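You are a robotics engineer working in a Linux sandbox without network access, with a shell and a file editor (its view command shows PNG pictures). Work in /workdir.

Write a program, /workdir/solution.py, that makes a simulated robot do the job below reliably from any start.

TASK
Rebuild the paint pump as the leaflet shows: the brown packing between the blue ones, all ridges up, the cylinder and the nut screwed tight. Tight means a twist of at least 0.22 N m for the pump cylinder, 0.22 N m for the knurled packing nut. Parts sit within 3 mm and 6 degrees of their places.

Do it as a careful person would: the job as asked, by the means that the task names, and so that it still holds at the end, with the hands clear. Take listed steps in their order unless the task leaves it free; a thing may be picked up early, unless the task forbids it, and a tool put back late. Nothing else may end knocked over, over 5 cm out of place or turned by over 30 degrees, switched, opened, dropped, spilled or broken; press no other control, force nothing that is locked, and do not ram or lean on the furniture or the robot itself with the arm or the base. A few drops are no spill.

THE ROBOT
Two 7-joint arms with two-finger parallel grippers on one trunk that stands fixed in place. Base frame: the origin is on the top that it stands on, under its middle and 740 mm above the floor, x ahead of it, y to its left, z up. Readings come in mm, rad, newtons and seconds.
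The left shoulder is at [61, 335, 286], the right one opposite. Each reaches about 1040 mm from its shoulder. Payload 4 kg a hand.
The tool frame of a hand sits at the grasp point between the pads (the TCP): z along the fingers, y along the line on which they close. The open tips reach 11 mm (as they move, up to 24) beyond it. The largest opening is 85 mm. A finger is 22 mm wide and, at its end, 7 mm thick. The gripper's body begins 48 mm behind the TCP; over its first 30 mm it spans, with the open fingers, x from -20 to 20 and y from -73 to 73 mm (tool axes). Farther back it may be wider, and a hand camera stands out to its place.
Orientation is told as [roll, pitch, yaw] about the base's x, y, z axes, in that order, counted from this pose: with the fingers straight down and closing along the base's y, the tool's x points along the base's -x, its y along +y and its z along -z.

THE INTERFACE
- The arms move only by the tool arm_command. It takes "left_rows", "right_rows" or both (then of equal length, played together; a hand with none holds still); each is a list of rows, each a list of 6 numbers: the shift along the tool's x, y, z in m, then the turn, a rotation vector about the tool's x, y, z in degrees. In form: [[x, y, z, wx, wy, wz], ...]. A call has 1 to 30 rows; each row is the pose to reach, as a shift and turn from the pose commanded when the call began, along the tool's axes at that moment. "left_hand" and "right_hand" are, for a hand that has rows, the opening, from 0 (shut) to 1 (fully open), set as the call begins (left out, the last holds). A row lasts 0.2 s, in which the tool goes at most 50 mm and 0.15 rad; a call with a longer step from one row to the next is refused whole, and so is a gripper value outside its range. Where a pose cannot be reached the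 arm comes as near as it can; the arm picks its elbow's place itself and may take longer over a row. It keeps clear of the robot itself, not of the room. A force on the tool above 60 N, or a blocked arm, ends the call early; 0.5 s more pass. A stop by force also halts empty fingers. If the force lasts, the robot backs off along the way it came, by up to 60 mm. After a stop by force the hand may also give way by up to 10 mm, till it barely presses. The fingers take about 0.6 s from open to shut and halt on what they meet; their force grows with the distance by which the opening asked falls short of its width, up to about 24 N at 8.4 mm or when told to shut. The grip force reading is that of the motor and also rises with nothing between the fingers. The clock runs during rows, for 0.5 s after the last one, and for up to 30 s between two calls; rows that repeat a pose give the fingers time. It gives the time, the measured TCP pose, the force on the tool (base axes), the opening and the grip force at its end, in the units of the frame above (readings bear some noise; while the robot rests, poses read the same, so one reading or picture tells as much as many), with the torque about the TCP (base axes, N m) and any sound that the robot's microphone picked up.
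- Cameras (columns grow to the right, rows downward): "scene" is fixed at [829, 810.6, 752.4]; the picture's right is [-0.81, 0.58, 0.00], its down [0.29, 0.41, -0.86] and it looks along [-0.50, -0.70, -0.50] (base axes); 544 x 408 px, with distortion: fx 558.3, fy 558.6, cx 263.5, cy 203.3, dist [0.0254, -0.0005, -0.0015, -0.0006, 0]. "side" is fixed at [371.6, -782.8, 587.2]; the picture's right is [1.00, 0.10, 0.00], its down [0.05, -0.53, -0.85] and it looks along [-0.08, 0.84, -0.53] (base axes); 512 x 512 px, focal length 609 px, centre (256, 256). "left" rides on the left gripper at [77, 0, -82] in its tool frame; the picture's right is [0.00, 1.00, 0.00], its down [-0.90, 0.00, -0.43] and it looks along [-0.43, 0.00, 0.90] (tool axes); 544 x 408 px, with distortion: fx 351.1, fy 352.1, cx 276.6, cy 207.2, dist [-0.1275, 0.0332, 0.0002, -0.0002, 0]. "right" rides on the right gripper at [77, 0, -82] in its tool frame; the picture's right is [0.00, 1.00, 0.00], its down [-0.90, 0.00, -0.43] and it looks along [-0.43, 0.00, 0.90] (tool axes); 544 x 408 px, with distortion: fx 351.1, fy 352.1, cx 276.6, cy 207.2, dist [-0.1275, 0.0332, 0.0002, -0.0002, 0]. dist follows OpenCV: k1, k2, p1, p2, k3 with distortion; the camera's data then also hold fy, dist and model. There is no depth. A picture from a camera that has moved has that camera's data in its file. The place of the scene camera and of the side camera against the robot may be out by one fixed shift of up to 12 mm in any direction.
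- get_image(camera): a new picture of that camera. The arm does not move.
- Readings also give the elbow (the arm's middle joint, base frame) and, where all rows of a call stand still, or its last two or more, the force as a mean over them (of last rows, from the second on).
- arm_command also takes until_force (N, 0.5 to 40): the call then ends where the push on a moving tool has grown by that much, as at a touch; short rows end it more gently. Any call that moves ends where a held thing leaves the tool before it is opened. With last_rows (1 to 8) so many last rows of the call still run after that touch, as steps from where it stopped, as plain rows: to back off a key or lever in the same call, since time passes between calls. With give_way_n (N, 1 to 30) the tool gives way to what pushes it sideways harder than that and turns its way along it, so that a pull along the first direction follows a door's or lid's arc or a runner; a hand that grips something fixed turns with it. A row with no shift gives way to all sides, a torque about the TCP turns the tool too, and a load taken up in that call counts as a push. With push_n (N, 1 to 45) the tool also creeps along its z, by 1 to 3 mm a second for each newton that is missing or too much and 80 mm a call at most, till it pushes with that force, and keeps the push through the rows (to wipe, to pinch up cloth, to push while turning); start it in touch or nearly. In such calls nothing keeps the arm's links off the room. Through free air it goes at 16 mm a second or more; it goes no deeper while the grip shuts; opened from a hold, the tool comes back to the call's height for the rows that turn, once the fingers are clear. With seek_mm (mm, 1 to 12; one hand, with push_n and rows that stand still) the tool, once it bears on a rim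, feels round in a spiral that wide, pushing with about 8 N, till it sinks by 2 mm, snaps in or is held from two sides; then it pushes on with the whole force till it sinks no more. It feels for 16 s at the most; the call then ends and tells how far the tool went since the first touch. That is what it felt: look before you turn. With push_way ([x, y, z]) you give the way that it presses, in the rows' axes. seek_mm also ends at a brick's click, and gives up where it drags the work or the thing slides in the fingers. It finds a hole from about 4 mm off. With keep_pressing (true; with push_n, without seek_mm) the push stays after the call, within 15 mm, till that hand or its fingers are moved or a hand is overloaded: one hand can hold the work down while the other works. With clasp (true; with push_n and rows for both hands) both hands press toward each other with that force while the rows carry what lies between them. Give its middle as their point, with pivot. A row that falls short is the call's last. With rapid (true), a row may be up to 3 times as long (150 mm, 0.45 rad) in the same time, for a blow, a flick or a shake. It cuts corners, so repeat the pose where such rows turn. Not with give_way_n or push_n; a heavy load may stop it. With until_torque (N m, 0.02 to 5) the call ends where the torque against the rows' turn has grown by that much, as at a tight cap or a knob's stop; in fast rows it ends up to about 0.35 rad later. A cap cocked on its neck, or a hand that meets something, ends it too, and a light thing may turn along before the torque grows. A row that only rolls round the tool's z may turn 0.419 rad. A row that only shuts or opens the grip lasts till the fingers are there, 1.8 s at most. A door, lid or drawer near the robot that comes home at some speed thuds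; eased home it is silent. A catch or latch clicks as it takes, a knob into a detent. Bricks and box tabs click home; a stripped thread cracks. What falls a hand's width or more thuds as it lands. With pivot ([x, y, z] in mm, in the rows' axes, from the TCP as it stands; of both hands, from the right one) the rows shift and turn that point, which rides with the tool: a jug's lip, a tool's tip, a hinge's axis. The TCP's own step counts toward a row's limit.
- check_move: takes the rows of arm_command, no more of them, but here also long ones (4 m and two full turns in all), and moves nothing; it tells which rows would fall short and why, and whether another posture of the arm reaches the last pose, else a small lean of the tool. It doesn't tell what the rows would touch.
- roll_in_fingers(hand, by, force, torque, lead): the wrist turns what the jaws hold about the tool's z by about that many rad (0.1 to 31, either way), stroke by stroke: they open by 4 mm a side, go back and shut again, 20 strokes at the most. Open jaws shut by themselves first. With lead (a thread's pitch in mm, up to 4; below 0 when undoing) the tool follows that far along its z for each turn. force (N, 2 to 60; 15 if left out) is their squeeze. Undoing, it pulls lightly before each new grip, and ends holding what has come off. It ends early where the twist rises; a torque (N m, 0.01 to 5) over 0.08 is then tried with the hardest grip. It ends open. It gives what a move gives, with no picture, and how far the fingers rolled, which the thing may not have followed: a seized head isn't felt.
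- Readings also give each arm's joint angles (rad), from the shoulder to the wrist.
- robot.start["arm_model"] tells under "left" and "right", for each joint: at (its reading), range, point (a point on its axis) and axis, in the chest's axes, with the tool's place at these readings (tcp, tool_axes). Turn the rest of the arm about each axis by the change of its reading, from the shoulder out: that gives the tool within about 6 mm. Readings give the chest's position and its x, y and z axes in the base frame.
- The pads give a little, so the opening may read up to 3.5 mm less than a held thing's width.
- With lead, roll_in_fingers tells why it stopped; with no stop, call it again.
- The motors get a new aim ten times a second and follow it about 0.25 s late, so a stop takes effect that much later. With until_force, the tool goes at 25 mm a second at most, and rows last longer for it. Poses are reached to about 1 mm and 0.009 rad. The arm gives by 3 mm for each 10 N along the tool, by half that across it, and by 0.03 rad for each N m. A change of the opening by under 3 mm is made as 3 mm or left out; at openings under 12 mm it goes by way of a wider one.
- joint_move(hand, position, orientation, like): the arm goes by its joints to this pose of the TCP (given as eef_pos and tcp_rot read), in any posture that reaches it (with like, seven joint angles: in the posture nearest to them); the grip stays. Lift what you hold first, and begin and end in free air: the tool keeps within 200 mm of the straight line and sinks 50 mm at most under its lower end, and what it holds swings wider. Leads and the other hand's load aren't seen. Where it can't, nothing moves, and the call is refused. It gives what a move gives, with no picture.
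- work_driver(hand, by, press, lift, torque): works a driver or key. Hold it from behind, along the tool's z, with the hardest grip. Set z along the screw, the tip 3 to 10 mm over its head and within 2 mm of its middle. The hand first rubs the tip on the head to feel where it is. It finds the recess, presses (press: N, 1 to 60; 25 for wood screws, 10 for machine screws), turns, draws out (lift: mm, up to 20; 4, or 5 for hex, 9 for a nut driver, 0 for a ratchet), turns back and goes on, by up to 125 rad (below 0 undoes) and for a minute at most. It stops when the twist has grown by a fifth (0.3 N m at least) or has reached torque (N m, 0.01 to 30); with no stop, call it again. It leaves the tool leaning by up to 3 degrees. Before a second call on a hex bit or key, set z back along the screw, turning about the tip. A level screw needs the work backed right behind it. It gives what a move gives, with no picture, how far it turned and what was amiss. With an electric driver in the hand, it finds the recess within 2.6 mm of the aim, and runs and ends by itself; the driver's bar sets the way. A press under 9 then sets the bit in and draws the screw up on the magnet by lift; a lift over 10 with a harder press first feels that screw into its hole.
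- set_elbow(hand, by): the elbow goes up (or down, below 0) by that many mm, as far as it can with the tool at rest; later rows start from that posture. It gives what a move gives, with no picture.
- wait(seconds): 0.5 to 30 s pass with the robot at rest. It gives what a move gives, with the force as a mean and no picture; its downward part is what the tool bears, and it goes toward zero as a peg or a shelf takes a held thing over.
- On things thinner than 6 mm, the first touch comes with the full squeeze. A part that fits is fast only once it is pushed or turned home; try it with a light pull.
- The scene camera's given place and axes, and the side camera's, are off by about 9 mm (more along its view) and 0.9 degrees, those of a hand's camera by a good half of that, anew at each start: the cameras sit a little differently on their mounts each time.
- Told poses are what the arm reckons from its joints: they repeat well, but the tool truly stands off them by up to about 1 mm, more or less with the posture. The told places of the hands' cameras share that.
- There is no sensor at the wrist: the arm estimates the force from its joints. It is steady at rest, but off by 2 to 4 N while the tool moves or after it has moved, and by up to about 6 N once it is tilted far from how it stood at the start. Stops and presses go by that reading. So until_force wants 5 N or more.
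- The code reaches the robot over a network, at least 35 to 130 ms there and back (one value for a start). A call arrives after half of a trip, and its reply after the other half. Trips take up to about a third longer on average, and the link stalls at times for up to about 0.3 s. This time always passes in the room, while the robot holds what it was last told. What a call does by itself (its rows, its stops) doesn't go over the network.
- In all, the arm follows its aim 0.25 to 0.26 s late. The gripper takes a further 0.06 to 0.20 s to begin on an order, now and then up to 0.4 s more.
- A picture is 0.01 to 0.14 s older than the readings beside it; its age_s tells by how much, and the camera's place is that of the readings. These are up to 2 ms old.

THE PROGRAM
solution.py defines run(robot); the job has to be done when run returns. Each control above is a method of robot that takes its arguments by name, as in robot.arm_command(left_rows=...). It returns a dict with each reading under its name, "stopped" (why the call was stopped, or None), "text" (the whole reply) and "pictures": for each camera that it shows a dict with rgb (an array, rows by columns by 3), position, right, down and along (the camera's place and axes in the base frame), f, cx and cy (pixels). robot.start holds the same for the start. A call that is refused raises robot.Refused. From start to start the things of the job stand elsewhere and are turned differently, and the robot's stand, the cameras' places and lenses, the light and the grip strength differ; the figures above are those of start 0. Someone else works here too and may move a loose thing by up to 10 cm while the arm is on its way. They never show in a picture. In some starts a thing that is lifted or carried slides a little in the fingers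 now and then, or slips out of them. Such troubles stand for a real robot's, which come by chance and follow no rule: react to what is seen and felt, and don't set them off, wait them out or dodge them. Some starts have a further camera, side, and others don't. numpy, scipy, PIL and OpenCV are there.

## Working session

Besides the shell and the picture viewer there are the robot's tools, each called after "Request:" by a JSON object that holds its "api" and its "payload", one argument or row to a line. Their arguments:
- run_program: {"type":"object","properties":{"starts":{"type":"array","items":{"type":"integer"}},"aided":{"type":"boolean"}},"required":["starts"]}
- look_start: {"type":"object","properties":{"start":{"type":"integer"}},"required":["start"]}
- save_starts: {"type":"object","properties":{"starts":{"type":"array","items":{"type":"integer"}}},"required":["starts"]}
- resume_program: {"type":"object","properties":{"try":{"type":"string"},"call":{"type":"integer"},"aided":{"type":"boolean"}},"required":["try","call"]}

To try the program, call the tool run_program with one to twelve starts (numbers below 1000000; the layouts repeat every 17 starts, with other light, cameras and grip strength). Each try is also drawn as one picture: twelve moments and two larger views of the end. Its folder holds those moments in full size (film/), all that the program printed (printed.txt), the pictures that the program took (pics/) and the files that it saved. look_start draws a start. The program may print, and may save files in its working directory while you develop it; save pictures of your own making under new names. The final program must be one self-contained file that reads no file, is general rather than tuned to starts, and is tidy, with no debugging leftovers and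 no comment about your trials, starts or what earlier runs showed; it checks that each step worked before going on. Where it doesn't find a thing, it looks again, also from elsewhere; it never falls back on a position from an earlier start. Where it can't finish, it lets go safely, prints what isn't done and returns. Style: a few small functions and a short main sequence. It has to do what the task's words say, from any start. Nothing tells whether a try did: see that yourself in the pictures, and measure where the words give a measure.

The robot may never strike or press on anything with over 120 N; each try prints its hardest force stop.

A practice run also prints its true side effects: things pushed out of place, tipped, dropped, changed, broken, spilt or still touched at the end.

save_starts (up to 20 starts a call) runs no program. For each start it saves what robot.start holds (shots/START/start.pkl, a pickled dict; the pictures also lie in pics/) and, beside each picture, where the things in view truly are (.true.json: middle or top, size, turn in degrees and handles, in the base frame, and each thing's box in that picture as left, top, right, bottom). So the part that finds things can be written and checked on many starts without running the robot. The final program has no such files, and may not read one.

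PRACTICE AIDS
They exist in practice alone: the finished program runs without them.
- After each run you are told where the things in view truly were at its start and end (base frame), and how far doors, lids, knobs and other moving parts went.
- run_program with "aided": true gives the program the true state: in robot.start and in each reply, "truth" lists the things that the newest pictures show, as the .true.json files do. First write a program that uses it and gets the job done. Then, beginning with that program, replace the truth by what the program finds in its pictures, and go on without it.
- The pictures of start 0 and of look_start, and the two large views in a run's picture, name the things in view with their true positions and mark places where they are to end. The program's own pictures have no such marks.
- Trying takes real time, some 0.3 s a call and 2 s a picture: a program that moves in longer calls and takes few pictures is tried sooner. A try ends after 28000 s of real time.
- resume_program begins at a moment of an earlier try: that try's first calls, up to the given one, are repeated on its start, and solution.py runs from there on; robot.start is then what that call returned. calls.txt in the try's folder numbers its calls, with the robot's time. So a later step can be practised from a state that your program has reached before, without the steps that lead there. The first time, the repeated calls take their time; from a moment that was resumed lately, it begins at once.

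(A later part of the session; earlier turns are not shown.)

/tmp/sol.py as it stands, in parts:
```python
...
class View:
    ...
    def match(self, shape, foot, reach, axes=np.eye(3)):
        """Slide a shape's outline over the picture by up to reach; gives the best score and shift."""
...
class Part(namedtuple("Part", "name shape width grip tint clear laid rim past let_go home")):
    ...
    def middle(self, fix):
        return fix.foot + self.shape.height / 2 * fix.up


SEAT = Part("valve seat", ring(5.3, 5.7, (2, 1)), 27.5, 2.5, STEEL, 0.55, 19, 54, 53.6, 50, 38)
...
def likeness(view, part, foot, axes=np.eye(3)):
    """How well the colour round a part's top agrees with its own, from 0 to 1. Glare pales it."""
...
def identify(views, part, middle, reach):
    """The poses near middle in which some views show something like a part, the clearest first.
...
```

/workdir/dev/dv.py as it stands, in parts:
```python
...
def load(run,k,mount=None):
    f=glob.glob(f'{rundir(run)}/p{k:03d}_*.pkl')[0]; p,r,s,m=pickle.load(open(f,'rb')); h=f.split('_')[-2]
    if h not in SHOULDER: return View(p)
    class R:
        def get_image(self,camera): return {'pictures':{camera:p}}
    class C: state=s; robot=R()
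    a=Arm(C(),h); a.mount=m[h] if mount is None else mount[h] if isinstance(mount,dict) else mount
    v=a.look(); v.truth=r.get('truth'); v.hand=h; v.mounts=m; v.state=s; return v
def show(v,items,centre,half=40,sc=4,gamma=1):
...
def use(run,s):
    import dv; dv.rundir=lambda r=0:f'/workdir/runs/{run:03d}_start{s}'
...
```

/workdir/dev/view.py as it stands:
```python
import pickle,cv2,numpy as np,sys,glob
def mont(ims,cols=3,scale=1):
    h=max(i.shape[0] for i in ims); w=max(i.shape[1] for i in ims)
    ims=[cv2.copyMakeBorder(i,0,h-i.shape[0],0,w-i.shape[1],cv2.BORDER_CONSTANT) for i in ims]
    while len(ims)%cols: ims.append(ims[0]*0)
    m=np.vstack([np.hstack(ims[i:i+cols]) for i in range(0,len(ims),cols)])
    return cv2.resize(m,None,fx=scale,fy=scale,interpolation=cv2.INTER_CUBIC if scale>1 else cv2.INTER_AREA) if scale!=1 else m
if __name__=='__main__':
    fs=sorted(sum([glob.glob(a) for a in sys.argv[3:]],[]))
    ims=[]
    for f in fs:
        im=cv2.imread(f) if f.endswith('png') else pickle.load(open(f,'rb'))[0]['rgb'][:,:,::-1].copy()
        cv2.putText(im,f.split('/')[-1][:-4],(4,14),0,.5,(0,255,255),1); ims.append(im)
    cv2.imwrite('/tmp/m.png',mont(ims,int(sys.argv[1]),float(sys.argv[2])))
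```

```bash
cd /workdir; sed -n 1,140p runs/032_start37/log.txt | grep -v REFUSED | sed -E 's/ q \[[^]]*\]//' | cut -c1-260
```

```text
   1     4    3.5 joint r [256.4, -394.4, 306.1] [-0.0, 0.0, 1.31] w 85.1 0.1 F [1.6, -0.9, 1.4]
   2 picture 1 right
   # vise [ 284.29 -289.49    0.  ] [ 284.29 -313.6    -4.83] 0.7664398550987244
   3    10    7.4 joint r [189.2, -218.7, 278.8] [0.0, -0.0, 2.35] w 85.1 0.0 F [2.0, 0.6, -0.1]
   4 picture 2 right
   5    14   10.2 joint r [438.2, -443.9, 292.2] [-0.0, 0.44, 1.83] w 85.1 0.0 F [0.0, 1.4, 1.3]
   6 picture 3 right
   # leaflet 0.3383842 [338.58 -96.62   0.  ] 40.41633763895341 45.0
   7    23   16.1 joint l [311.9, 293.8, 374.5] [0.12, 0.17, -1.61] w 85.1 0.1 F [-0.8, -1.1, 0.6]
   8    26   17.9 joint l [291.1, 172.3, 320.1] [0.0, 0.0, -2.44] w 85.1 0.0 F [-1.0, 0.1, 0.7]
   9    33   24.1 joint r [364.1, -313.7, 223.7] [0.0, -0.15, -3.14] w 85.1 0.0 F [1.7, -1.4, 0.5]
  10 picture 4 right
   # cal [ 292.72 -322.72   -4.67] 0.84 [ 0.    0.67 -5.25] [ 0.02 -0.26 -0.11] [ 295.19 -321.36    0.  ] 0.463
  11    39   27.8 joint r [357.9, -251.4, 207.2] [0.0, -0.15, 2.24] w 85.1 0.1 F [0.4, -0.7, 0.8]
  12 picture 5 right
   # cal [ 288.99 -319.35   -0.07] 0.87 [-5.44  2.22 -4.8 ] [ 0.11 -0.7  -0.13] [ 293.89 -313.61    0.  ] 0.455
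  13    42   30.0 joint r [249.4, -343.8, 131.7] [-0.0, -0.15, 2.24] w 85.1 0.0 F [1.9, 1.1, 1.0]
  14 picture 6 right
   # cal [ 293.39 -314.38   -0.03] 0.77 [-6.51  1.82 -5.65] [-0.04 -0.38 -0.21] [ 293.52 -314.24    0.  ] 0.484
  15    51   35.9 joint r [341.0, -403.0, 203.5] [-0.0, 0.0, -2.25] w 85.1 0.0 F [-0.1, 0.7, -0.7]
  16 picture 7 right
   # cal [ 293.36 -314.52    0.91] 0.84 [-6.83  0.87 -5.65] [-0.22 -0.21 -0.24] [ 293.5  -314.72    0.  ] 0.487
  17    57   39.1 joint r [241.9, -280.7, 129.3] [0.0, -0.15, -2.24] w 85.1 0.0 F [2.5, -0.9, 0.2]
  18 picture 8 right
   # cal [ 293.15 -313.38    0.48] 0.89 [-5.55  1.74 -6.01] [-0.09 -0.51 -0.23] [ 293.19 -314.49    0.  ] 0.484
  19    62   41.5 joint r [294.3, -314.2, 125.7] [-0.0, -0.0, 3.14] w 85.1 0.1 F [0.6, 0.5, 0.7]
  20 picture 9 right
   # cal [ 294.29 -314.56    2.09] 0.85 [-5.71  1.87 -5.93] [-0.06 -0.47 -0.22] [ 293.21 -314.52    0.  ] 0.502
   # calibrated right [-5.69  1.87 -5.93] [-0.06 -0.48 -0.24] [ 293.21 -314.5     0.  ] 0.4827158995572287
   # leaflet 0.4 [350.13 -87.12   0.  ] 39.27042204869176 45.0
   # parts [np.float64(0.83), np.float64(0.77), np.float64(0.78), np.float64(0.77)] {'lve seat': array([ 135., -235.,   19.]), 'lve ball': array([  80., -191.,   18.]), 'll guide': array([  25., -148.,    9.]), 'ack seal': array([ 157., -166.,   19.]), 'ston r
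  21   138   68.1 joint r [0.2, -775.9, 298.1] [0.0, -0.07, 1.35] w 85.1 0.1 F [2.2, 1.2, -0.5]
  22   141   69.3 joint r [-49.4, -797.3, 320.0] [0.0, -0.0, 1.34] w 85.1 0.1 F [0.8, 1.4, -0.1]
  23   147   73.8 joint l [349.9, -257.8, 223.6] [-0.0, -0.15, -2.36] w 85.1 0.0 F [-0.4, 0.1, 0.6]
  24 picture 10 left
   # cal [ 287.1  -313.98    6.75] 0.88 [ 0.   -0.56  3.25] [1.01 0.17 0.09] [ 289.38 -312.94    0.  ] 0.317
  25   154   77.5 joint l [283.8, -218.5, 207.2] [0.0, -0.15, 3.03] w 85.1 0.1 F [-0.1, -1.0, -0.2]
  26 picture 11 left
   # cal [ 292.62 -310.72    0.51] 0.89 [ 5.08 -1.86  2.85] [ 0.95 -0.   -0.  ] [ 293.19 -315.04    0.  ] 0.327
  27   163   84.2 joint l [387.3, -320.0, 206.4] [0.0, -0.15, -1.46] w 85.1 0.1 F [-1.8, 0.6, 0.6]
  28 picture 12 left
   # cal [ 292.55 -315.72    1.67] 0.88 [ 4.31 -5.24  2.89] [0.25 0.09 0.54] [ 292.72 -315.03    0.  ] 0.39
  29   168   86.7 joint l [233.1, -327.2, 129.5] [-0.0, -0.15, -1.46] w 85.1 0.0 F [-1.2, 1.4, -0.2]
  30 picture 13 left
   # cal [ 292.84 -315.58   -0.97] 0.86 [ 4.03 -4.9   2.5 ] [0.27 0.18 0.51] [ 292.62 -315.32    0.  ] 0.382
  31   173   90.6 joint l [301.8, -306.6, 124.1] [-0.0, -0.15, -2.35] w 85.1 0.1 F [-2.4, -0.3, 0.0]
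  32 picture 14 left
   # cal [ 293.49 -314.48    0.87] 0.92 [ 4.2  -3.96  2.75] [0.49 0.22 0.4 ] [ 292.88 -315.48    0.  ] 0.374
   # calibrated left [ 4.2  -3.86  2.73] [0.51 0.23 0.38] [ 292.93 -315.49    0.  ] 0.3222254622658504
   # fit valve seat after call 32
  33   179   93.5 arm_c l [301.7, -306.6, 124.4] [-0.0, -0.15, -2.35] w 40.9 0.0 F [-2.3, -0.4, 0.1]
  34   182   95.6 joint l [142.7, -232.0, 153.6] [0.0, -0.12, -2.88] w 40.9 0.1 F [0.4, -0.5, 1.4]
  35 picture 15 left
   # spot valve seat [ 133.71 -235.14   19.  ] [-1.6 -0.6 -0. ] 0.8 0.74
  36   186   97.2 arm_c l [131.9, -235.7, 68.5] [0.0, -0.12, -2.88] w 40.9 0.0 F [-1.5, -0.2, 1.1]
  37 picture 16 left
   # spot valve seat [ 133.81 -234.88   19.  ] [ 0.1  0.3 -0. ] 0.83 0.72
  38   189   99.2 arm_c l [131.6, -235.2, 45.9] [0.0, -0.12, -2.88] w 40.9 0.0 F [-0.2, -0.5, -0.2]
  39   193  100.9 arm_c l [132.2, -236.2, 48.6] [0.0, -0.12, -2.88] w 0.0 22.7 F [-2.0, 0.4, -0.6] stopped in row 3 (left hand): the held thing left the tool; the commanded pose is now the measured one
  40   197  102.5 arm_c l [132.2, -236.2, 48.6] [0.0, -0.12, -2.88] w 36.7 0.0 F [-1.5, 0.3, -0.4]
  41   199  104.3 arm_c l [141.2, -233.3, 133.3] [0.0, -0.12, -2.88] w 36.7 0.0 F [0.3, -1.2, -3.1]
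  42   201  106.2 arm_c l [141.3, -233.2, 133.0] [0.0, -0.12, -2.88] w 85.1 0.1 F [0.3, -1.2, -3.1]
  43   203  107.2 joint l [144.9, -231.8, 99.1] [0.0, -0.15, -2.88] w 85.1 0.1 F [-1.3, 0.3, 0.8]
  44 picture 17 left
  45   208  111.1 joint l [137.2, -223.8, 99.7] [0.0, -0.15, -1.83] w 85.1 0.1 F [-0.6, -0.5, -0.4]
  46 picture 18 left
   # close valve seat [ 134. -235.   22.] 0.83 2 [ 133.35 -232.22   21.91] 0.0 0.67 0.52
  47   217  115.0 arm_c l [137.2, -223.8, 99.4] [0.0, -0.15, -1.83] w 85.1 0.1 F [-0.6, -0.4, -0.4]
  48   221  117.9 joint l [190.4, -178.6, 188.8] [0.0, -0.15, -2.36] w 85.1 0.1 F [-2.0, -1.0, -2.6]
  49 picture 19 left
  50   226  121.4 joint l [211.7, -255.6, 188.5] [-0.0, -0.15, 2.88] w 85.1 0.1 F [-0.7, 0.4, 0.3]
  51 picture 20 left
  52   242  132.9 joint l [150.0, -182.5, 253.6] [-0.0, -0.29, -0.92] w 85.1 0.0 F [-0.9, -1.2, 0.4]
  53   244  134.2 joint l [94.0, -165.5, 188.7] [0.0, -0.15, -1.04] w 85.1 0.1 F [-1.6, -1.0, 0.3]
  54 picture 21 left
   # wide valve seat [ 134. -235.   10.] [([133.0, -233.0, 20.0], 0.79)] 14
  55   265  144.7 arm_c l [94.0, -165.4, 188.5] [0.0, -0.15, -1.05] w 85.1 0.1 F [-2.2, -1.4, 0.5]
  56   271  149.0 joint l [178.4, -136.3, 88.7] [0.0, -0.0, 0.53] w 85.1 0.0 F [-0.4, -0.9, -0.2]
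  57 picture 22 left
  58   285  158.4 joint l [181.3, -175.7, 125.4] [0.11, -0.23, -2.87] w 85.1 0.0 F [0.1, -0.6, -0.8]
  59   287  159.5 joint l [189.2, -133.5, 87.6] [0.0, -0.15, -2.88] w 85.1 0.1 F [-0.7, -0.4, -1.3]
  60 picture 23 left
  61   292  162.6 joint l [177.6, -137.1, 88.7] [0.0, -0.0, 2.36] w 85.1 0.1 F [-0.4, -0.1, 0.0]
  62 picture 24 left
   # close valve seat [ 178. -137.   10.] 0.41 3 [ 133.35 -232.22   21.91] 0.0 0.67 0.52
  63   307  170.6 joint r [234.6, -777.7, 320.0] [0.0, -0.0, 1.94] w 85.1 0.1 F [-0.8, 0.6, 1.5]
  64   309  171.8 arm_c l [177.8, -137.0, 88.4] [0.0, -0.0, 2.36] w 85.1 0.0 F [-0.3, -0.4, 0.3]
  65   315  176.4 joint l [291.1, 172.1, 320.0] [-0.0, -0.0, 2.54] w 85.1 0.0 F [0.6, -0.9, -1.6]
  66   317  177.6 arm_c r [233.8, -777.7, 320.0] [-0.0, -0.0, 1.94] w 85.1 0.1 F [-0.3, 1.1, 1.5]
  67   319  179.3 arm_c l [291.2, 172.0, 320.1] [-0.0, -0.0, 2.54] w 85.1 0.0 F [0.5, -0.8, -1.6]
  68   321  180.9 arm_c r [233.8, -777.7, 320.0] [-0.0, -0.0, 1.94] w 85.1 0.0 F [-0.4, 1.1, 1.6]
  69   329  186.2 joint r [-50.0, -586.0, 174.2] [0.1, -0.04, -0.88] w 85.1 0.1 F [0.5, 0.8, -0.3]
  70   332  189.0 joint r [-50.5, -423.2, 61.4] [0.0, 0.9, -1.3] w 85.1 0.1 F [0.2, 0.2, 1.8]
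  71 picture 25 right
  72   338  192.1 joint r [-109.6, -407.6, 61.4] [0.0, 0.9, -2.36] w 85.1 0.0 F [-0.2, 1.5, 0.6]
  73 picture 26 right
  74   360  206.7 joint r [-189.9, -381.2, 118.6] [-0.18, 0.4, 2.71] w 85.1 0.0 F [-0.7, 1.2, -0.7]
  75   363  209.0 joint r [-125.6, -348.3, 61.3] [0.0, 0.9, 2.88] w 85.1 0.0 F [-0.8, 1.2, 0.1]
  76 picture 27 right
   # close valve seat [ -66. -364.   13.] 0.39 3 [ 133.35 -232.22   21.91] 0.0 0.67 0.52
  77   377  215.6 arm_c r [-125.7, -348.4, 61.4] [0.0, 0.9, 2.88] w 85.1 0.2 F [-0.6, 1.3, 0.3]
  78   389  223.9 joint r [247.3, -431.3, 139.4] [-0.36, 0.18, -1.32] w 85.1 0.1 F [0.5, 0.3, 0.6]
  79   392  225.9 joint r [296.3, -197.4, 198.6] [-0.0, -0.01, -0.78] w 85.1 0.1 F [0.8, 0.4, 0.3]
  80 picture 28 right
  81   400  230.2 joint r [347.2, -184.7, 198.9] [0.0, 0.0, -1.83] w 85.1 0.0 F [-0.5, 0.6, 0.3]
  82 picture 29 right
  83   406  233.8 joint r [384.8, -221.3, 198.3] [-0.0, 0.0, -2.87] w 85.1 0.0 F [-0.8, 0.8, 0.2]
  84 picture 30 right
   # wide valve seat [ 334. -235.   10.] [([400.0, -146.0, 18.0], 0.6)] 19
  85   429  243.9 arm_c r [384.8, -221.3, 198.2] [-0.0, -0.0, -2.88] w 85.1 0.0 F [-1.0, 1.2, 0.2]
  86   441  252.1 joint r [390.0, -152.0, 95.3] [-0.0, -0.15, 0.52] w 85.1 0.1 F [0.4, -0.4, 0.1]
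  87 picture 31 right
  88   452  258.2 joint r [183.2, -803.6, 302.4] [0.03, 0.02, -3.1] w 85.1 0.0 F [-0.1, 0.7, -0.6]
  89   455  260.1 joint r [94.0, -808.7, 320.1] [0.0, 0.0, 2.94] w 85.1 0.1 F [1.0, 0.3, -0.1]
  90   457  261.3 arm_c l [291.1, 171.8, 320.1] [-0.0, -0.0, 2.54] w 85.1 0.1 F [0.5, -0.7, -1.5]
  91   465  266.6 joint l [390.2, -152.5, 95.8] [0.0, -0.15, 0.53] w 85.1 0.0 F [0.4, 0.0, 0.4]
  92 picture 32 left
  93   474  272.1 joint l [290.9, 171.7, 319.8] [0.0, -0.0, 2.54] w 85.1 0.0 F [-1.0, 0.0, 1.0]
  94   477  274.1 arm_c r [94.4, -808.7, 320.1] [0.0, -0.0, 2.94] w 85.1 0.1 F [1.2, 0.3, -0.2]
  95   484  279.1 joint r [499.3, -273.3, 269.6] [0.17, 0.35, -2.51] w 85.1 0.1 F [1.6, 0.6, 1.1]
  96   487  280.9 joint r [389.1, -152.7, 95.5] [0.0, 0.15, -2.61] w 85.1 0.0 F [-0.3, 1.9, 0.6]
  97 picture 33 right
  98   494  285.2 joint r [351.7, -365.0, 154.1] [0.1, 0.16, -1.36] w 85.1 0.1 F [0.5, 1.5, 0.3]
  99   498  288.0 joint r [399.9, -207.7, 66.5] [0.0, 0.9, -1.57] w 85.1 0.0 F [-0.8, -0.5, 1.8]
 100 picture 34 right
 101   518  299.9 joint r [439.1, -175.4, 193.4] [-0.14, 0.03, 0.92] w 85.1 0.1 F [0.6, 0.0, 1.5]
 102   520  301.3 joint r [408.5, -138.6, 95.1] [-0.0, 0.15, 0.79] w 85.1 0.0 F [1.4, 0.3, 0.8]
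 103 picture 35 right
   # close valve seat [ 400. -146.   18.] 0.6 3 [ 400.35 -148.79   12.16] 1.9 0.58 0.58
 104   537  309.1 arm_c r [408.8, -138.4, 95.3] [0.0, 0.15, 0.79] w 85.1 0.0 F [1.1, 0.2, 0.6]
 105   547  315.1 joint r [323.4, -100.1, 165.3] [0.05, -0.17, 2.04] w 85.1 0.1 F [1.0, 0.1, 0.5]
 106   550  317.4 joint r [203.1, -142.3, 97.4] [0.04, -0.25, 2.48] w 85.1 0.1 F [0.7, 1.2, 0.8]
 107   552  318.5 joint r [215.4, -156.2, 92.4] [0.0, -0.15, 2.62] w 85.1 0.0 F [-0.4, 1.0, -0.1]
 108 picture 36 right
 109   557  321.0 joint r [215.0, -144.5, 92.4] [-0.0, -0.15, -2.61] w 85.1 0.0 F [0.3, -0.9, 0.2]
 110 picture 37 right
 111   564  325.2 joint r [169.0, -194.1, 96.3] [-0.14, -0.23, -1.48] w 85.1 0.1 F [1.2, 1.5, 0.9]
 112   566  326.6 joint r [199.8, -140.3, 92.8] [0.0, -0.15, -1.05] w 85.1 0.1 F [0.1, 0.3, -0.1]
 113 picture 38 right
   # close valve seat [ 205. -150.   15.] 0.55 3 [ 211.93 -156.69    9.64] 1.73 0.68 0.68
```

```bash
cd /workdir && awk '/# fit valve seat/,/# fit valve ball/' runs/032_start35/log.txt | grep -v REFUSED | sed -E 's/ q \[[^]]*\]//' | cut -c1-260
```

```text
   # fit valve seat after call 29
  30   177   94.5 arm_c l [123.7, -27.4, 124.3] [0.0, -0.15, 2.36] w 40.9 0.1 F [0.9, 0.3, 0.6]
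  31   181   96.9 joint l [263.0, -135.4, 153.5] [0.0, 0.0, 3.14] w 40.9 0.0 F [0.6, 0.9, -0.8]
  32 picture 14 left
   # spot valve seat [ 262.46 -134.72   19.  ] [ 0.2  0.6 -0. ] 0.95 0.96
  33   185   98.6 arm_c l [262.0, -134.7, 67.5] [0.0, 0.0, 3.14] w 40.9 0.2 F [0.2, -0.9, 1.1]
  34 picture 15 left
   # spot valve seat [ 261.37 -134.95   19.  ] [-1.1 -0.2 -0. ] 0.93 0.95
  35   189  100.6 arm_c l [261.1, -134.3, 44.6] [0.0, 0.0, 3.14] w 40.9 0.1 F [0.9, 1.1, 1.2]
  36   190  101.6 arm_c l [261.6, -135.5, 44.9] [0.0, 0.0, 3.14] w 40.9 0.1 F [1.0, 1.3, 1.5]
  37   192  103.1 arm_c l [261.6, -135.7, 45.4] [0.0, 0.0, 3.14] w 0.0 28.2 F [0.6, 1.0, 1.0] stopped in row 3 (left hand): the held thing left the tool; the commanded pose is now the measured one
  38   196  104.7 arm_c l [261.6, -135.6, 45.4] [0.0, 0.0, 3.14] w 36.9 0.2 F [0.0, 0.2, 0.5]
  39   198  106.6 arm_c l [261.4, -135.0, 130.5] [0.0, 0.0, 3.14] w 36.9 0.0 F [0.8, 2.2, 1.8]
  40   200  108.4 arm_c l [261.5, -135.1, 130.3] [0.0, 0.0, 3.14] w 85.2 0.0 F [0.8, 2.3, 1.8]
  41   202  109.7 joint l [261.1, -133.9, 99.9] [0.0, 0.0, 3.14] w 85.2 0.1 F [1.7, 0.6, -0.1]
  42 picture 16 left
  43   210  113.8 joint l [261.4, -134.4, 99.9] [0.0, 0.0, 2.09] w 85.2 0.3 F [0.4, 0.3, 0.6]
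  44 picture 17 left
  45   216  117.8 joint l [261.7, -134.4, 100.0] [-0.0, 0.0, 1.04] w 85.2 0.1 F [0.5, -0.4, 0.4]
  46 picture 18 left
   # close valve seat [ 261. -135.   22.] 0.93 3 [ 263.33 -103.81   11.38] 0.17 0.86 0.86
   # found valve seat [ 263.33 -103.81   14.18] [ 0.08 -0.15  0.99]
  47   231  124.9 arm_c l [261.7, -134.4, 99.9] [-0.0, 0.0, 1.04] w 40.3 0.0 F [0.5, -0.4, 0.3]
  48   236  127.7 joint l [263.0, -103.5, 142.0] [0.0, 0.0, 1.76] w 40.3 0.0 F [2.3, 1.2, 0.8]
  49 picture 19 left
   # spot valve seat [ 262.55 -103.7    11.37] [-0.6 -0.3 -0. ] 0.81 0.85
  50   239  129.3 arm_c l [262.5, -103.9, 56.9] [0.0, 0.0, 1.76] w 40.3 0.1 F [1.4, 0.0, -0.1]
  51 picture 20 left
   # spot valve seat [ 262.88 -105.12   11.37] [ 0.3 -1.4 -0. ] 0.72 0.91
  52   243  131.4 arm_c l [263.2, -105.2, 33.6] [0.0, 0.0, 1.76] w 40.3 0.0 F [0.6, -0.1, 0.8]
  53   247  133.2 arm_c l [263.3, -105.3, 33.8] [0.0, 0.0, 1.76] w 26.7 43.6 F [0.6, -0.2, 1.2]
  54   251  134.7 arm_c l [263.3, -105.0, 57.0] [0.0, 0.0, 1.76] w 26.7 43.4 F [-0.5, 2.2, 1.9]
  55   255  136.2 arm_c l [263.5, -105.9, 142.8] [0.0, 0.0, 1.76] w 26.7 42.9 F [0.3, 1.7, -1.3]
  56   264  140.2 joint l [261.2, 11.9, 134.6] [0.0, 0.16, 1.31] w 26.7 42.9 F [-0.1, 0.1, 0.2]
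  57   272  144.4 arm_c l [257.3, -1.2, 50.9] [0.0, 0.16, 1.31] w 26.7 43.0 F [2.2, 1.4, -1.3]
  58   277  146.6 arm_c l [257.3, -1.8, 26.5] [0.0, 0.16, 1.31] w 26.7 43.1 F [0.6, 0.7, 1.2] stopped in row 7 (left hand): the force on the tool changed by as much as was asked; the commanded pose now lies on the row's line, as far along as the tool got
  59   280  148.0 arm_c l [257.2, -1.8, 26.5] [0.0, 0.16, 1.31] w 36.9 0.1 F [0.6, 0.8, 1.3]
  60   282  149.9 arm_c l [260.5, 11.7, 110.9] [0.0, 0.16, 1.31] w 36.9 0.0 F [2.2, 0.2, -0.9]
  61   285  151.7 arm_c l [260.6, 11.6, 110.9] [0.0, 0.16, 1.31] w 85.2 0.1 F [2.2, 0.1, -0.9]
  62   287  153.4 joint l [257.0, -4.9, 87.9] [0.0, -0.0, 1.05] w 85.2 0.1 F [-1.2, 0.0, -1.2]
  63 picture 21 left
  64   294  157.4 joint l [256.6, -4.6, 88.3] [0.0, -0.0, 2.09] w 85.2 0.1 F [1.7, 1.1, 0.1]
  65 picture 22 left
  66   300  161.5 joint l [256.7, -4.9, 88.7] [0.0, -0.0, 3.14] w 85.2 0.1 F [1.9, 0.0, 1.2]
  67 picture 23 left
   # close valve seat [256.  -5.   3.] 0.0 3 [256.55  -3.79   3.96] 0.0 0.88 0.88
   # found valve seat [256.55  -3.79   2.85] [0. 0. 1.]
  68   320  171.0 arm_c l [256.6, -5.0, 88.7] [0.0, -0.0, 3.14] w 40.3 0.1 F [1.9, 0.1, 1.2]
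  69   327  176.4 joint l [256.0, -3.8, 134.4] [0.0, 0.0, 1.57] w 40.3 0.1 F [2.3, 0.9, 0.8]
  70 picture 24 left
   # spot valve seat [256.38  -2.87   0.  ] [-0.2  0.9  0. ] 0.75 0.81
  71   331  178.1 arm_c l [256.0, -2.6, 48.6] [0.0, 0.0, 1.57] w 40.3 0.1 F [0.6, 0.7, -0.1]
  72 picture 25 left
   # spot valve seat [256.41  -2.48   0.  ] [0.  0.4 0. ] 0.67 0.83
  73   335  180.1 arm_c l [256.0, -2.4, 25.8] [0.0, 0.0, 1.57] w 40.3 0.0 F [1.4, 1.7, 2.1]
  74   338  181.9 arm_c l [256.1, -2.7, 26.0] [0.0, 0.0, 1.57] w 27.6 43.1 F [1.5, 1.6, 2.3]
  75   341  183.4 arm_c l [256.3, -2.7, 49.4] [0.0, 0.0, 1.57] w 27.6 42.9 F [1.1, 2.2, 0.2]
  76   344  184.8 arm_c l [256.7, -2.2, 133.7] [0.0, 0.0, 1.57] w 27.6 42.8 F [0.5, 0.6, 1.3]
  77 picture 26 left
   # inhand valve seat [ 0.03 -0.   25.8 ] [-0.    0.23  0.58] [ 1.2 -1.3] 0.82
  78   356  191.5 joint l [114.2, -19.3, 108.2] [0.0, 0.0, 3.14] w 27.6 42.8 F [1.4, -0.3, -0.5]
  79   359  192.5 arm_c l [114.2, -19.3, 108.2] [0.0, 0.0, 3.14] w 27.6 42.8 F [1.5, -0.3, -0.5]
  80 picture 27 left
   # inhand valve seat [ 0.03 -0.   25.8 ] [-0.    0.37  0.  ] [-2.8  0.3] 0.81
  81   365  194.8 arm_c l [113.9, -19.1, 82.5] [0.0, 0.0, 3.14] w 27.6 42.9 F [-1.2, 0.8, -0.4]
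  82   367  196.2 arm_c l [113.8, -19.4, 77.6] [0.0, 0.0, 3.14] w 27.6 42.5 F [-1.3, -0.3, 1.8] stopped in row 4 (left hand): the force on the tool changed by as much as was asked; the commanded pose now lies on the row's line, as far along as the tool got
   # lowered valve seat [-0.19 -0.16 51.8 ] [0. 0. 0.]
  83   369  197.7 arm_c l [113.8, -19.4, 77.6] [0.0, 0.0, 3.14] w 36.3 0.1 F [-1.3, -0.4, 1.5]
  84   372  199.5 arm_c l [113.9, -19.2, 162.6] [0.0, 0.0, 3.14] w 36.3 0.0 F [0.8, 0.9, 1.2]
  85   373  200.8 joint l [119.2, -19.2, 133.1] [-0.0, -0.0, 3.14] w 36.3 0.1 F [1.9, -0.9, 1.0]
  86 picture 28 left
   # inspect valve seat [ 0.7  -0.26  0.  ] 0.76 0.89
   # fit valve ball after call 86
```

```bash
cd /workdir && for f in runs/02[4-9]_*/log.txt runs/03*/log.txt; do awk -v f=$f '/# fit/{p=$3" "$4} /held thing left/{print f, p, $0}' $f | sed -E 's/ q \[[^]]*\]//; s/; the commanded.*//; s/runs\///; s/\/log.txt//' | cut -c1-200; done
```

```text
028_start11 valve seat   39   144   91.5 arm_c l [114.0, -238.0, 70.1] [0.0, -0.24, -2.36] w 0.0 23.2 F [0.2, 1.1, -0.6] stopped in row 4 (left hand): the held thing left the tool
028_start11 valve seat  162   394  228.8 joint l [250.1, -303.0, 125.5] [0.01, -0.22, -2.27] w 0.0 23.5 F [1.3, 1.5, -0.8] like [-0.1, -0.1, -0.1, -0.2, 0.0, 0.1, 0.0] stopped (left hand): the held th
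028_start11 packing nut  439  1422  717.5 arm_c r [465.5, -418.0, 151.6] [0.0, 0.0, 3.14] w 38.7 1.8 F [0.7, -0.1, -1.7] heard: thud stopped in row 4 (right hand): the held thing left the tool
028_start11 packing nut  456  1465  740.1 arm_c r [500.5, -321.7, 75.4] [0.0, -0.0, -2.88] w 22.0 2.5 F [-1.0, 1.1, -1.3] stopped in row 7 (right hand): the held thing left the tool
028_start11 packing nut  573  1871  923.4 joint r [376.1, -316.0, 245.0] [0.0, 0.13, -2.62] w 0.0 25.9 F [0.7, 0.6, -2.2] like [0.1, -0.2, 0.0, 0.1, 0.0, 0.1, -0.0] heard: thud stopped (right hand): t
028_start2 brass gland  267   959  520.1 arm_c r [174.7, 241.1, 65.9] [0.0, 0.0, -1.83] w 0.0 30.1 F [1.0, 0.1, -0.3] stopped in row 5 (right hand): the held thing left the tool
029_start6 piston rod  168   596  352.2 joint l [126.6, -15.4, 321.7] [0.01, 0.01, 2.09] w 0.0 24.2 F [-1.7, -1.0, -1.9] heard: thud stops so far: 2, the hardest at 60 N stopped (left hand): the held 
030_start14 pump cylinder  546  2028 1014.2 arm_c l [114.7, 30.4, 132.6] [-0.01, -0.0, 0.88] w 38.1 35.8 F [-0.5, 0.4, -0.3] stopped in row 11 (left hand): the held thing left the tool
030_start3 valve seat  109   451  237.1 arm_c r [40.1, 139.9, 30.3] [0.0, -0.11, -2.36] w 0.0 23.5 F [-0.4, 0.5, -0.8] stopped in row 4 (right hand): the held thing left the tool
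031_start3 valve seat   39   138   92.4 arm_c l [132.2, -234.6, 46.8] [0.0, -0.12, -2.88] w 0.0 23.7 F [0.3, 0.6, 0.6] stopped in row 4 (left hand): the held thing left the tool
031_start9 packing nut 2305 11366 7108.2 arm_c r [451.5, -428.7, 150.9] [0.0, -0.0, -2.88] w 0.0 20.6 F [-0.1, -1.1, 3.1] stopped in row 4 (right hand): the held thing left the tool
032_start35 valve seat   37   192  103.1 arm_c l [261.6, -135.7, 45.4] [0.0, 0.0, 3.14] w 0.0 28.2 F [0.6, 1.0, 1.0] stopped in row 3 (left hand): the held thing left the tool
032_start37 valve seat   39   193  100.9 arm_c l [132.2, -236.2, 48.6] [0.0, -0.12, -2.88] w 0.0 22.7 F [-2.0, 0.4, -0.6] stopped in row 3 (left hand): the held thing left the tool
```

```bash
cd /workdir && for f in runs/02[6-9]_*/log.txt runs/03[02]*/log.txt; do echo -n "$f: "; awk '/# fit valve seat/,/# fit valve ball/' $f | grep -B1 -m1 -E ' w (2[5-9]|0)\.[0-9] ' | sed -E 's/ q \[.*//' | awk '{printf "%s %s %s %s %s | w %s %s  ;;  ", $5, $6,$7,$8,$10,$13,$14}'; echo; done
```

```text
runs/026_start0/log.txt: 
runs/026_start10/log.txt: 
runs/026_start11/log.txt: 
runs/026_start12/log.txt: 
runs/026_start13/log.txt: 
runs/026_start3/log.txt: 
runs/026_start7/log.txt: 
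runs/026_start9/log.txt: 
runs/027_start10/log.txt: 
runs/028_start1/log.txt: l [262.6, -135.2, 45.0] 0.0, | w 40.6 0.1  ;;  l [262.7, -135.2, 45.1] 0.0, | w 27.7 27.7  ;;  
runs/028_start10/log.txt: l [236.0, -224.8, 44.3] 0.0, | w 40.5 0.1  ;;  l [235.9, -225.0, 45.4] 0.0, | w 27.6 20.7  ;;  
runs/028_start11/log.txt: l [113.9, -238.5, 46.8] -0.24, | w 40.4 0.2  ;;  l [113.9, -238.6, 46.8] -0.24, | w 27.2 32.6  ;;  
runs/028_start13/log.txt: l [200.7, -67.9, 44.9] -0.0, | w 40.3 0.1  ;;  l [200.7, -67.9, 45.0] -0.0, | w 27.3 25.7  ;;  
runs/028_start2/log.txt: l [288.0, -165.4, 45.1] -0.0, | w 40.4 0.1  ;;  l [288.0, -165.5, 45.3] -0.0, | w 27.6 39.3  ;;  
runs/028_start3/log.txt: l [131.0, -235.5, 46.0] -0.12, | w 40.8 0.0  ;;  l [131.0, -235.5, 45.8] -0.12, | w 27.6 34.9  ;;  
runs/028_start4/log.txt: l [143.8, -210.9, 44.9] 0.0, | w 40.7 0.1  ;;  l [143.8, -210.9, 44.7] 0.0, | w 27.4 35.4  ;;  
runs/028_start7/log.txt: l [117.6, -222.5, 45.7] -0.12, | w 40.8 0.1  ;;  l [117.7, -222.6, 45.9] -0.12, | w 27.5 35.5  ;;  
runs/029_start14/log.txt: r [261.3, -147.8, 44.5] 0.0, | w 40.5 0.2  ;;  r [261.4, -147.7, 44.6] 0.0, | w 27.5 36.1  ;;  
runs/029_start15/log.txt: l [246.9, -241.3, 45.2] 0.0, | w 40.8 0.1  ;;  l [247.0, -241.4, 45.5] 0.0, | w 27.5 21.9  ;;  
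runs/029_start16/log.txt: l [230.9, -257.1, 44.6] 0.0, | w 40.8 0.1  ;;  l [230.9, -257.1, 44.5] 0.0, | w 27.6 44.0  ;;  
runs/029_start19/log.txt: l [288.9, -165.4, 44.6] 0.0, | w 40.9 0.0  ;;  l [289.2, -165.1, 45.3] 0.0, | w 27.6 19.9  ;;  
runs/029_start20/log.txt: l [130.3, -234.7, 45.7] -0.12, | w 40.3 0.0  ;;  l [130.3, -234.8, 45.9] -0.12, | w 27.6 24.5  ;;  
runs/029_start28/log.txt: l [113.6, -237.3, 46.5] -0.24, | w 40.6 0.1  ;;  l [113.6, -237.3, 46.7] -0.24, | w 27.2 34.7  ;;  
runs/029_start6/log.txt: l [273.1, -124.6, 45.2] 0.0, | w 40.3 0.0  ;;  l [273.1, -124.7, 45.4] 0.0, | w 27.7 29.4  ;;  
runs/029_start8/log.txt: l [242.4, -206.6, 45.3] 0.0, | w 40.8 0.1  ;;  l [242.5, -206.6, 45.7] 0.0, | w 27.6 23.0  ;;  
runs/030_start13/log.txt: 
runs/030_start14/log.txt: r [266.5, -143.0, 46.3] -0.7, | w 40.5 0.1  ;;  r [266.6, -142.9, 46.5] -0.7, | w 27.5 35.6  ;;  
runs/030_start3/log.txt: l [137.4, -228.5, 46.5] -0.7, | w 40.8 0.0  ;;  l [137.4, -228.5, 46.5] -0.7, | w 27.2 35.2  ;;  
runs/030_start7/log.txt: l [125.6, -216.9, 46.4] -0.7, | w 40.8 0.1  ;;  l [125.6, -216.9, 46.4] -0.7, | w 27.5 35.5  ;;  
runs/032_start34/log.txt: l [307.0, -144.2, 44.6] -0.0, | w 40.8 0.1  ;;  l [306.9, -144.2, 44.7] -0.0, | w 27.2 35.5  ;;  
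runs/032_start35/log.txt: l [261.6, -135.5, 44.9] 0.0, | w 40.9 0.1  ;;  l [261.6, -135.7, 45.4] 0.0, | w 0.0 28.2  ;;  
runs/032_start36/log.txt: l [288.6, -165.1, 44.9] 0.0, | w 40.3 0.2  ;;  l [288.6, -165.0, 44.9] 0.0, | w 27.5 34.8  ;;  
runs/032_start37/log.txt: l [131.6, -235.2, 45.9] -0.12, | w 40.9 0.0  ;;  l [132.2, -236.2, 48.6] -0.12, | w 0.0 22.7  ;;  
runs/032_start38/log.txt: l [142.9, -212.2, 44.7] 0.0, | w 40.5 0.0  ;;  l [142.9, -212.2, 44.7] 0.0, | w 27.2 23.7  ;;  
runs/032_start39/log.txt: l [143.3, -196.2, 44.9] -0.0, | w 40.9 0.1  ;;  l [143.3, -196.2, 44.9] -0.0, | w 27.5 25.8  ;;  
runs/032_start40/log.txt: l [274.5, -125.1, 45.1] -0.01, | w 40.8 0.0  ;;  l [274.2, -125.1, 45.0] 0.0, | w 27.2 29.1  ;;  
runs/032_start41/log.txt: l [118.5, -221.8, 46.1] -0.12, | w 40.8 0.0  ;;  l [118.5, -221.7, 46.0] -0.12, | w 27.6 22.9  ;;  
```

```bash
cd /workdir && python3 dev/story.py 32 37 seat | grep -v -E 'REFUSED|np.float64' | cut -c1-220; cat dev/cases.py | head -60; cat dev/tid.py dev/tfalse.py
```

```text
   fit valve seat after call 32 | 
   spot [ 133.71 -235.14 19. ] [-1.6 -0.6 -0. ] 0.8 0.74 | p15 
   spot [ 133.81 -234.88 19. ] [ 0.1 0.3 -0. ] 0.83 0.72 | p16 
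39   193  100.9 arm_c l [132.2, -236.2, 48.6] [0.0, -0.12, -2.88] w 0.0 22.7 F [-2.0, 0.4, -0.6] stopped in row 3 (left hand): the held thing left the tool; the commanded pose is now the measured one
   close [ 134. -235. 22.] 0.83 2 [ 133.35 -232.22 21.91] 0.0 0.67 0.52 | p18 
   wide [ 134. -235. 10.] [([133.0, -233.0, 20.0], 0.79)] 14 | p21 
   close [ 178. -137. 10.] 0.41 3 [ 133.35 -232.22 21.91] 0.0 0.67 0.52 | p24 
   close [ -66. -364. 13.] 0.39 3 [ 133.35 -232.22 21.91] 0.0 0.67 0.52 | p27 
   wide [ 334. -235. 10.] [([400.0, -146.0, 18.0], 0.6)] 19 | p30 
   close [ 400. -146. 18.] 0.6 3 [ 400.35 -148.79 12.16] 1.9 0.58 0.58 | p35 
   close [ 205. -150. 15.] 0.55 3 [ 211.93 -156.69 9.64] 1.73 0.68 0.68 | p38 
   found [ 211.93 -156.69 9.64] [ 0.63 0.76 -0.16] | 
   spot [ 199.68 -153.15 10.1 ] [-10.5 5.7 0. ] 0.4 0.66 | p39 
   close [ 212. -157. 10.] 0.68 3 [ 190.53 -139.01 14.51] 1.63 0.66 0.66 | p42 
   wide [ 210. -159. 10.] [([133.0, -232.0, 20.0], 0.67)] 21 | p45 
   close [ 133. -232. 20.] 0.67 2 [ 190.53 -139.01 14.51] 1.63 0.66 0.66 | p47 
   close [ 190. -137. 17.] 0.64 3 [ 190.53 -139.01 14.51] 1.63 0.66 0.66 | p50 
   close [ 177. -128. 16.] 0.63 3 [ 190.53 -139.01 14.51] 1.63 0.66 0.66 | p53 
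   close [ 84. -53. 15.] 0.51 2 [ 190.53 -139.01 14.51] 1.63 0.66 0.66 | p55 
   found [ 190.53 -139.01 14.02] [ 0.62 0.78 -0.06] | 
   spot [ 183.27 -138.14 14.2 ] [-5.5 3.1 -0. ] 0.52 0.52 | p56 
   spot [ 179.29 -134.9 14.2 ] [-4. 3.2 -0. ] 0.33 0.37 | p57 
   close [ 185. -136. 14.] 0.52 3 [ 154.24 -141.65 13.89] 1.62 0.39 0.39 | p60 
   wide [ 183. -138. 10.] [([133.0, -232.0, 21.0], 0.89)] 24 | p63 
   close [ 133. -232. 21.] 0.89 2 [ 133.4 -231.85 22.16] 0.0 0.67 0.52 | p65 
   close [ 220. -285. 13.] 0.52 3 [ 133.4 -231.85 22.16] 0.0 0.67 0.52 | p68 
   close [ 147. -148. 9.] 0.52 3 [ 133.4 -231.85 22.16] 0.0 0.67 0.52 | p71 
   close [ 253. -214. 12.] 0.5 3 [ 133.4 -231.85 22.16] 0.0 0.67 0.52 | p74 
   close [54. -2. 27.] 0.42 0 [ 133.4 -231.85 22.16] 0.0 0.67 0.52 | p76 
   close [101. -66. 12.] 0.41 3 [ 133.4 -231.85 22.16] 0.0 0.67 0.52 | p79 
   close [ 68. -280. 29.] 0.41 2 [ 133.4 -231.85 22.16] 0.0 0.67 0.52 | p81 
   close [ 236. -244. 14.] 0.39 2 [ 133.4 -231.85 22.16] 0.0 0.67 0.52 | p83 
   close [ 274. -201. 13.] 0.39 3 [ 133.4 -231.85 22.16] 0.0 0.67 0.52 | p86 
   close [279. -2. 47.] 0.38 3 [ 133.4 -231.85 22.16] 0.0 0.67 0.52 | p89 
   wide [ 383. -138. 10.] [([448.0, -202.0, 45.0], 0.6)] 15 | p92 
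   close [ 448. -202. 45.] 0.6 3 [ 133.4 -231.85 22.16] 0.0 0.67 0.52 | p95 
   close [332. -73. 21.] 0.57 3 [ 133.4 -231.85 22.16] 0.0 0.67 0.52 | p98 
   close [ 404. -148. 11.] 0.52 0 [ 133.4 -231.85 22.16] 0.0 0.67 0.52 | p102 
   close [285. -16. 21.] 0.52 3 [310.17 -23.09 30.05] 1.93 0.64 0.64 | p105 
   close [322. -62. 12.] 0.52 2 [310.17 -23.09 30.05] 1.93 0.64 0.64 | p109 
   close [ 460. -213. 32.] 0.49 2 [310.17 -23.09 30.05] 1.93 0.64 0.64 | p113 
   found [310.17 -23.09 32.99] [ 0.72 0.6 -0.35] | 
   spot [300.6 -30.84 33.99] [-7.5 -6.1 0. ] 0.37 0.84 | p114 
   close [310. -23. 33.] 0.64 2 [323.07 -38.55 6.37] 0.0 0.29 0.29 | p118 
   wide [308. -25. 10.] [([215.0, -155.0, 18.0], 0.63)] 4 | p121 
   close [ 215. -155. 18.] 0.63 3 [ 177.17 -157.26 35.1 ] 1.58 0.35 0.35 | p124 
   close [273. 112. 15.] 0.42 0 [ 177.17 -157.26 35.1 ] 1.58 0.35 0.35 | 
   close [431. 179. 10.] 0.41 0 [ 177.17 -157.26 35.1 ] 1.58 0.35 0.35 | 
   close [419. 163. 25.] 0.39 0 [ 177.17 -157.26 35.1 ] 1.58 0.35 0.35 | 
import sys; sys.path.insert(0,'/workdir/dev')
from dv import *
import dv,re
BY={p.name:p for p in PARTS}
def cases(runs=((30,3),(30,7),(30,14))):
    for run,s in runs:
        use(run,s)
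        for n,l in notes(run,s,'oracle'):
            m=re.match(r'oracle (.*?) (\d+) (\d+) \[(.*)\] (\S+) (\S+)',l)
            p=BY[m[1]]; c=np.array(eval(m[4]),float); tilt=np.radians(float(m[5])); b=np.radians(float(m[6]))
            if apart(c,(115,30))<5: continue
            if p in (BALL,SEAL) or tilt<.1: tilt=b=0
            ax=spin(UP,b)@spin(LEFT,tilt); foot=c-p.shape.height/2*ax[:,2]
            yield dict(run=run,s=s,part=p,pics=range(int(m[2]),int(m[3])+1),centre=c,tilt=round(np.degrees(tilt)),lie=Fix(foot,ax))
def views(c):
    use(c['run'],c['s']); return [load(c['run'],k) for k in c['pics']]
import sys,time; sys.path.insert(0,'/workdir/dev')
from cases import *
rng=np.random.default_rng(0)
for i,c in enumerate(cases()):
    p=c['part']
    if i%2!=int(sys.argv[1]): continue
    vs=[v for v in views(c) if length(v.eye-c['centre'])<200+p.shape.height/2][-3:]
    out=f"{i:2d} {c['s']:2d} {p.name[-8:]:8s} {c['tilt']:3d} n{len(vs)}"
    fs=identify(vs,p,at(c['centre']+rng.uniform(-1,1,3)*6,0),20)
    if not fs: print(out,'none'); continue
    f=fs[0]; mid=f.foot+p.shape.height/2*f.up
    out+=f" | {f.score:.2f} err {length(mid-c['centre']):4.1f} dz {mid[2]-c['centre'][2]:4.1f} tilt {np.degrees(f.tilt):3.0f}"
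    foot,sc=at_rest(vs,p,f,np.zeros(3))
    out+=f" | level {sc:.2f} z {foot[2]:4.1f} xy {apart(foot,c['centre']):.1f}"
    if p.shape.radius<15 and p not in (BALL,SEAT,ROD) and c['tilt'] in (0,180): out+=f" head {on_its_head(vs,p,foot):5.2f} "+' '.join(f"{on_its_head([v],p,foot):5.2f}@{np.degrees(np.arccos(unit(v.eye-foot)[2])):.0f}" for v in vs)
    print(out,flush=True)
import sys,time; sys.path.insert(0,'/workdir/dev')
from cases import *
allc=list(cases()); k=int(sys.argv[1])
def row(i,p,vs,c):
    t=time.time(); fs=identify(vs,p,at(c['centre'],0),150); out=f"{i:2d} {p.name[:12]:12s} {time.time()-t:3.0f}s"; seen=[]
    others=[t['centre'] for v in vs for t in v.truth if t['name'] not in ('packing board','valve parts board') and apart(t['centre'],c['centre'])>(5 if p is c['part'] else -1)]
    for f in fs:
        mid=f.foot+p.shape.height/2*f.up
        if all(apart(mid,m)>15 for m in seen+others) and len(seen)<3: seen.append(mid); out+=f" | {f.score:.2f} {'TRUE' if apart(mid,c['centre'])<6 else mid.round()} t{np.degrees(f.tilt):.0f}"
    print(out,flush=True)
for i in ((21,),(47,))[k]:
    c=allc[i]; vs=views(c)[:3]
    for p in (SEAT,BALL,BROWN,BRASS): row(i,p,vs,c)
for i in (0,1,3,5,7,9,24,30,32,35,48,49,50,55,56,46,15,44)[k::2]:
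    c=allc[i]; row(i,c['part'],views(c)[:3],c)
```

```bash
cd /workdir && cat > /tmp/v.py <<'E'
import sys; sys.path.insert(0,'/workdir/dev')
from dv import *
import dv
use(32,37)
ims=[]
for ks,mid in (((17,18),[134,-233,22]),((33,34,35),[400,-146,14]),((36,37,38),[207,-152,12])):
    vs=[load(0,k) for k in ks]; mid=np.array(mid,float)
    f=identify(vs,SEAT,mid,30)
    print([(SEAT.middle(x).round(1),x.tilt,round(x.score,2)) for x in f[:4]])
    for v in vs:
        sh=SEAT.shape if f[0].up[2]>.1 else SEAT.shape.fallen
        print('  ',round(v.match(sh,f[0].foot,0,f[0].axes)[0],2),round(likeness(v,SEAT,f[0].foot,f[0].axes),2))
        ims.append(show(v,[(sh,f[0])],SEAT.middle(f[0]),60,3))
    if len(ks)<3: ims.append(ims[-1]*0)
cv2.imwrite('/workdir/pics/t1.png',np.vstack([np.hstack(ims[i:i+3]) for i in (0,3,6)]))
E
python3 /tmp/v.py
```

```text
[(array([ 133.3, -232.4,   21.6]), np.float64(0.0), np.float64(0.67)), (array([ 132.2, -232.4,   20.4]), np.float64(0.0), np.float64(0.62)), (array([ 133.5, -232.1,   22. ]), np.float64(0.03), np.float64(0.61)), (array([ 133.5, -232.1,   22.1]), np.float64(0.03), np.float64(0.61))]
   0.8 0.72
   0.81 0.74
[(array([ 401.4, -143.4,   14.1]), np.float64(1.33), np.float64(0.46)), (array([ 400.2, -146.2,   14.2]), np.float64(1.62), np.float64(0.44)), (array([ 399.7, -144.9,   13.2]), np.float64(1.61), np.float64(0.43)), (array([ 399.3, -144.5,   13.4]), np.float64(1.62), np.float64(0.42))]
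   0.7 0.94
   0.33 0.94
   0.36 0.91
[(array([ 184.4, -137.2,   13.2]), np.float64(1.59), np.float64(0.47)), (array([ 184.4, -137.2,   13.2]), np.float64(1.6), np.float64(0.46)), (array([ 182.8, -136.5,   11. ]), np.float64(1.53), np.float64(0.45)), (array([ 183.3, -136.6,   12.5]), np.float64(1.51), np.float64(0.44))]
   0.66 0.74
   0.3 0.69
   0.54 0.7
```

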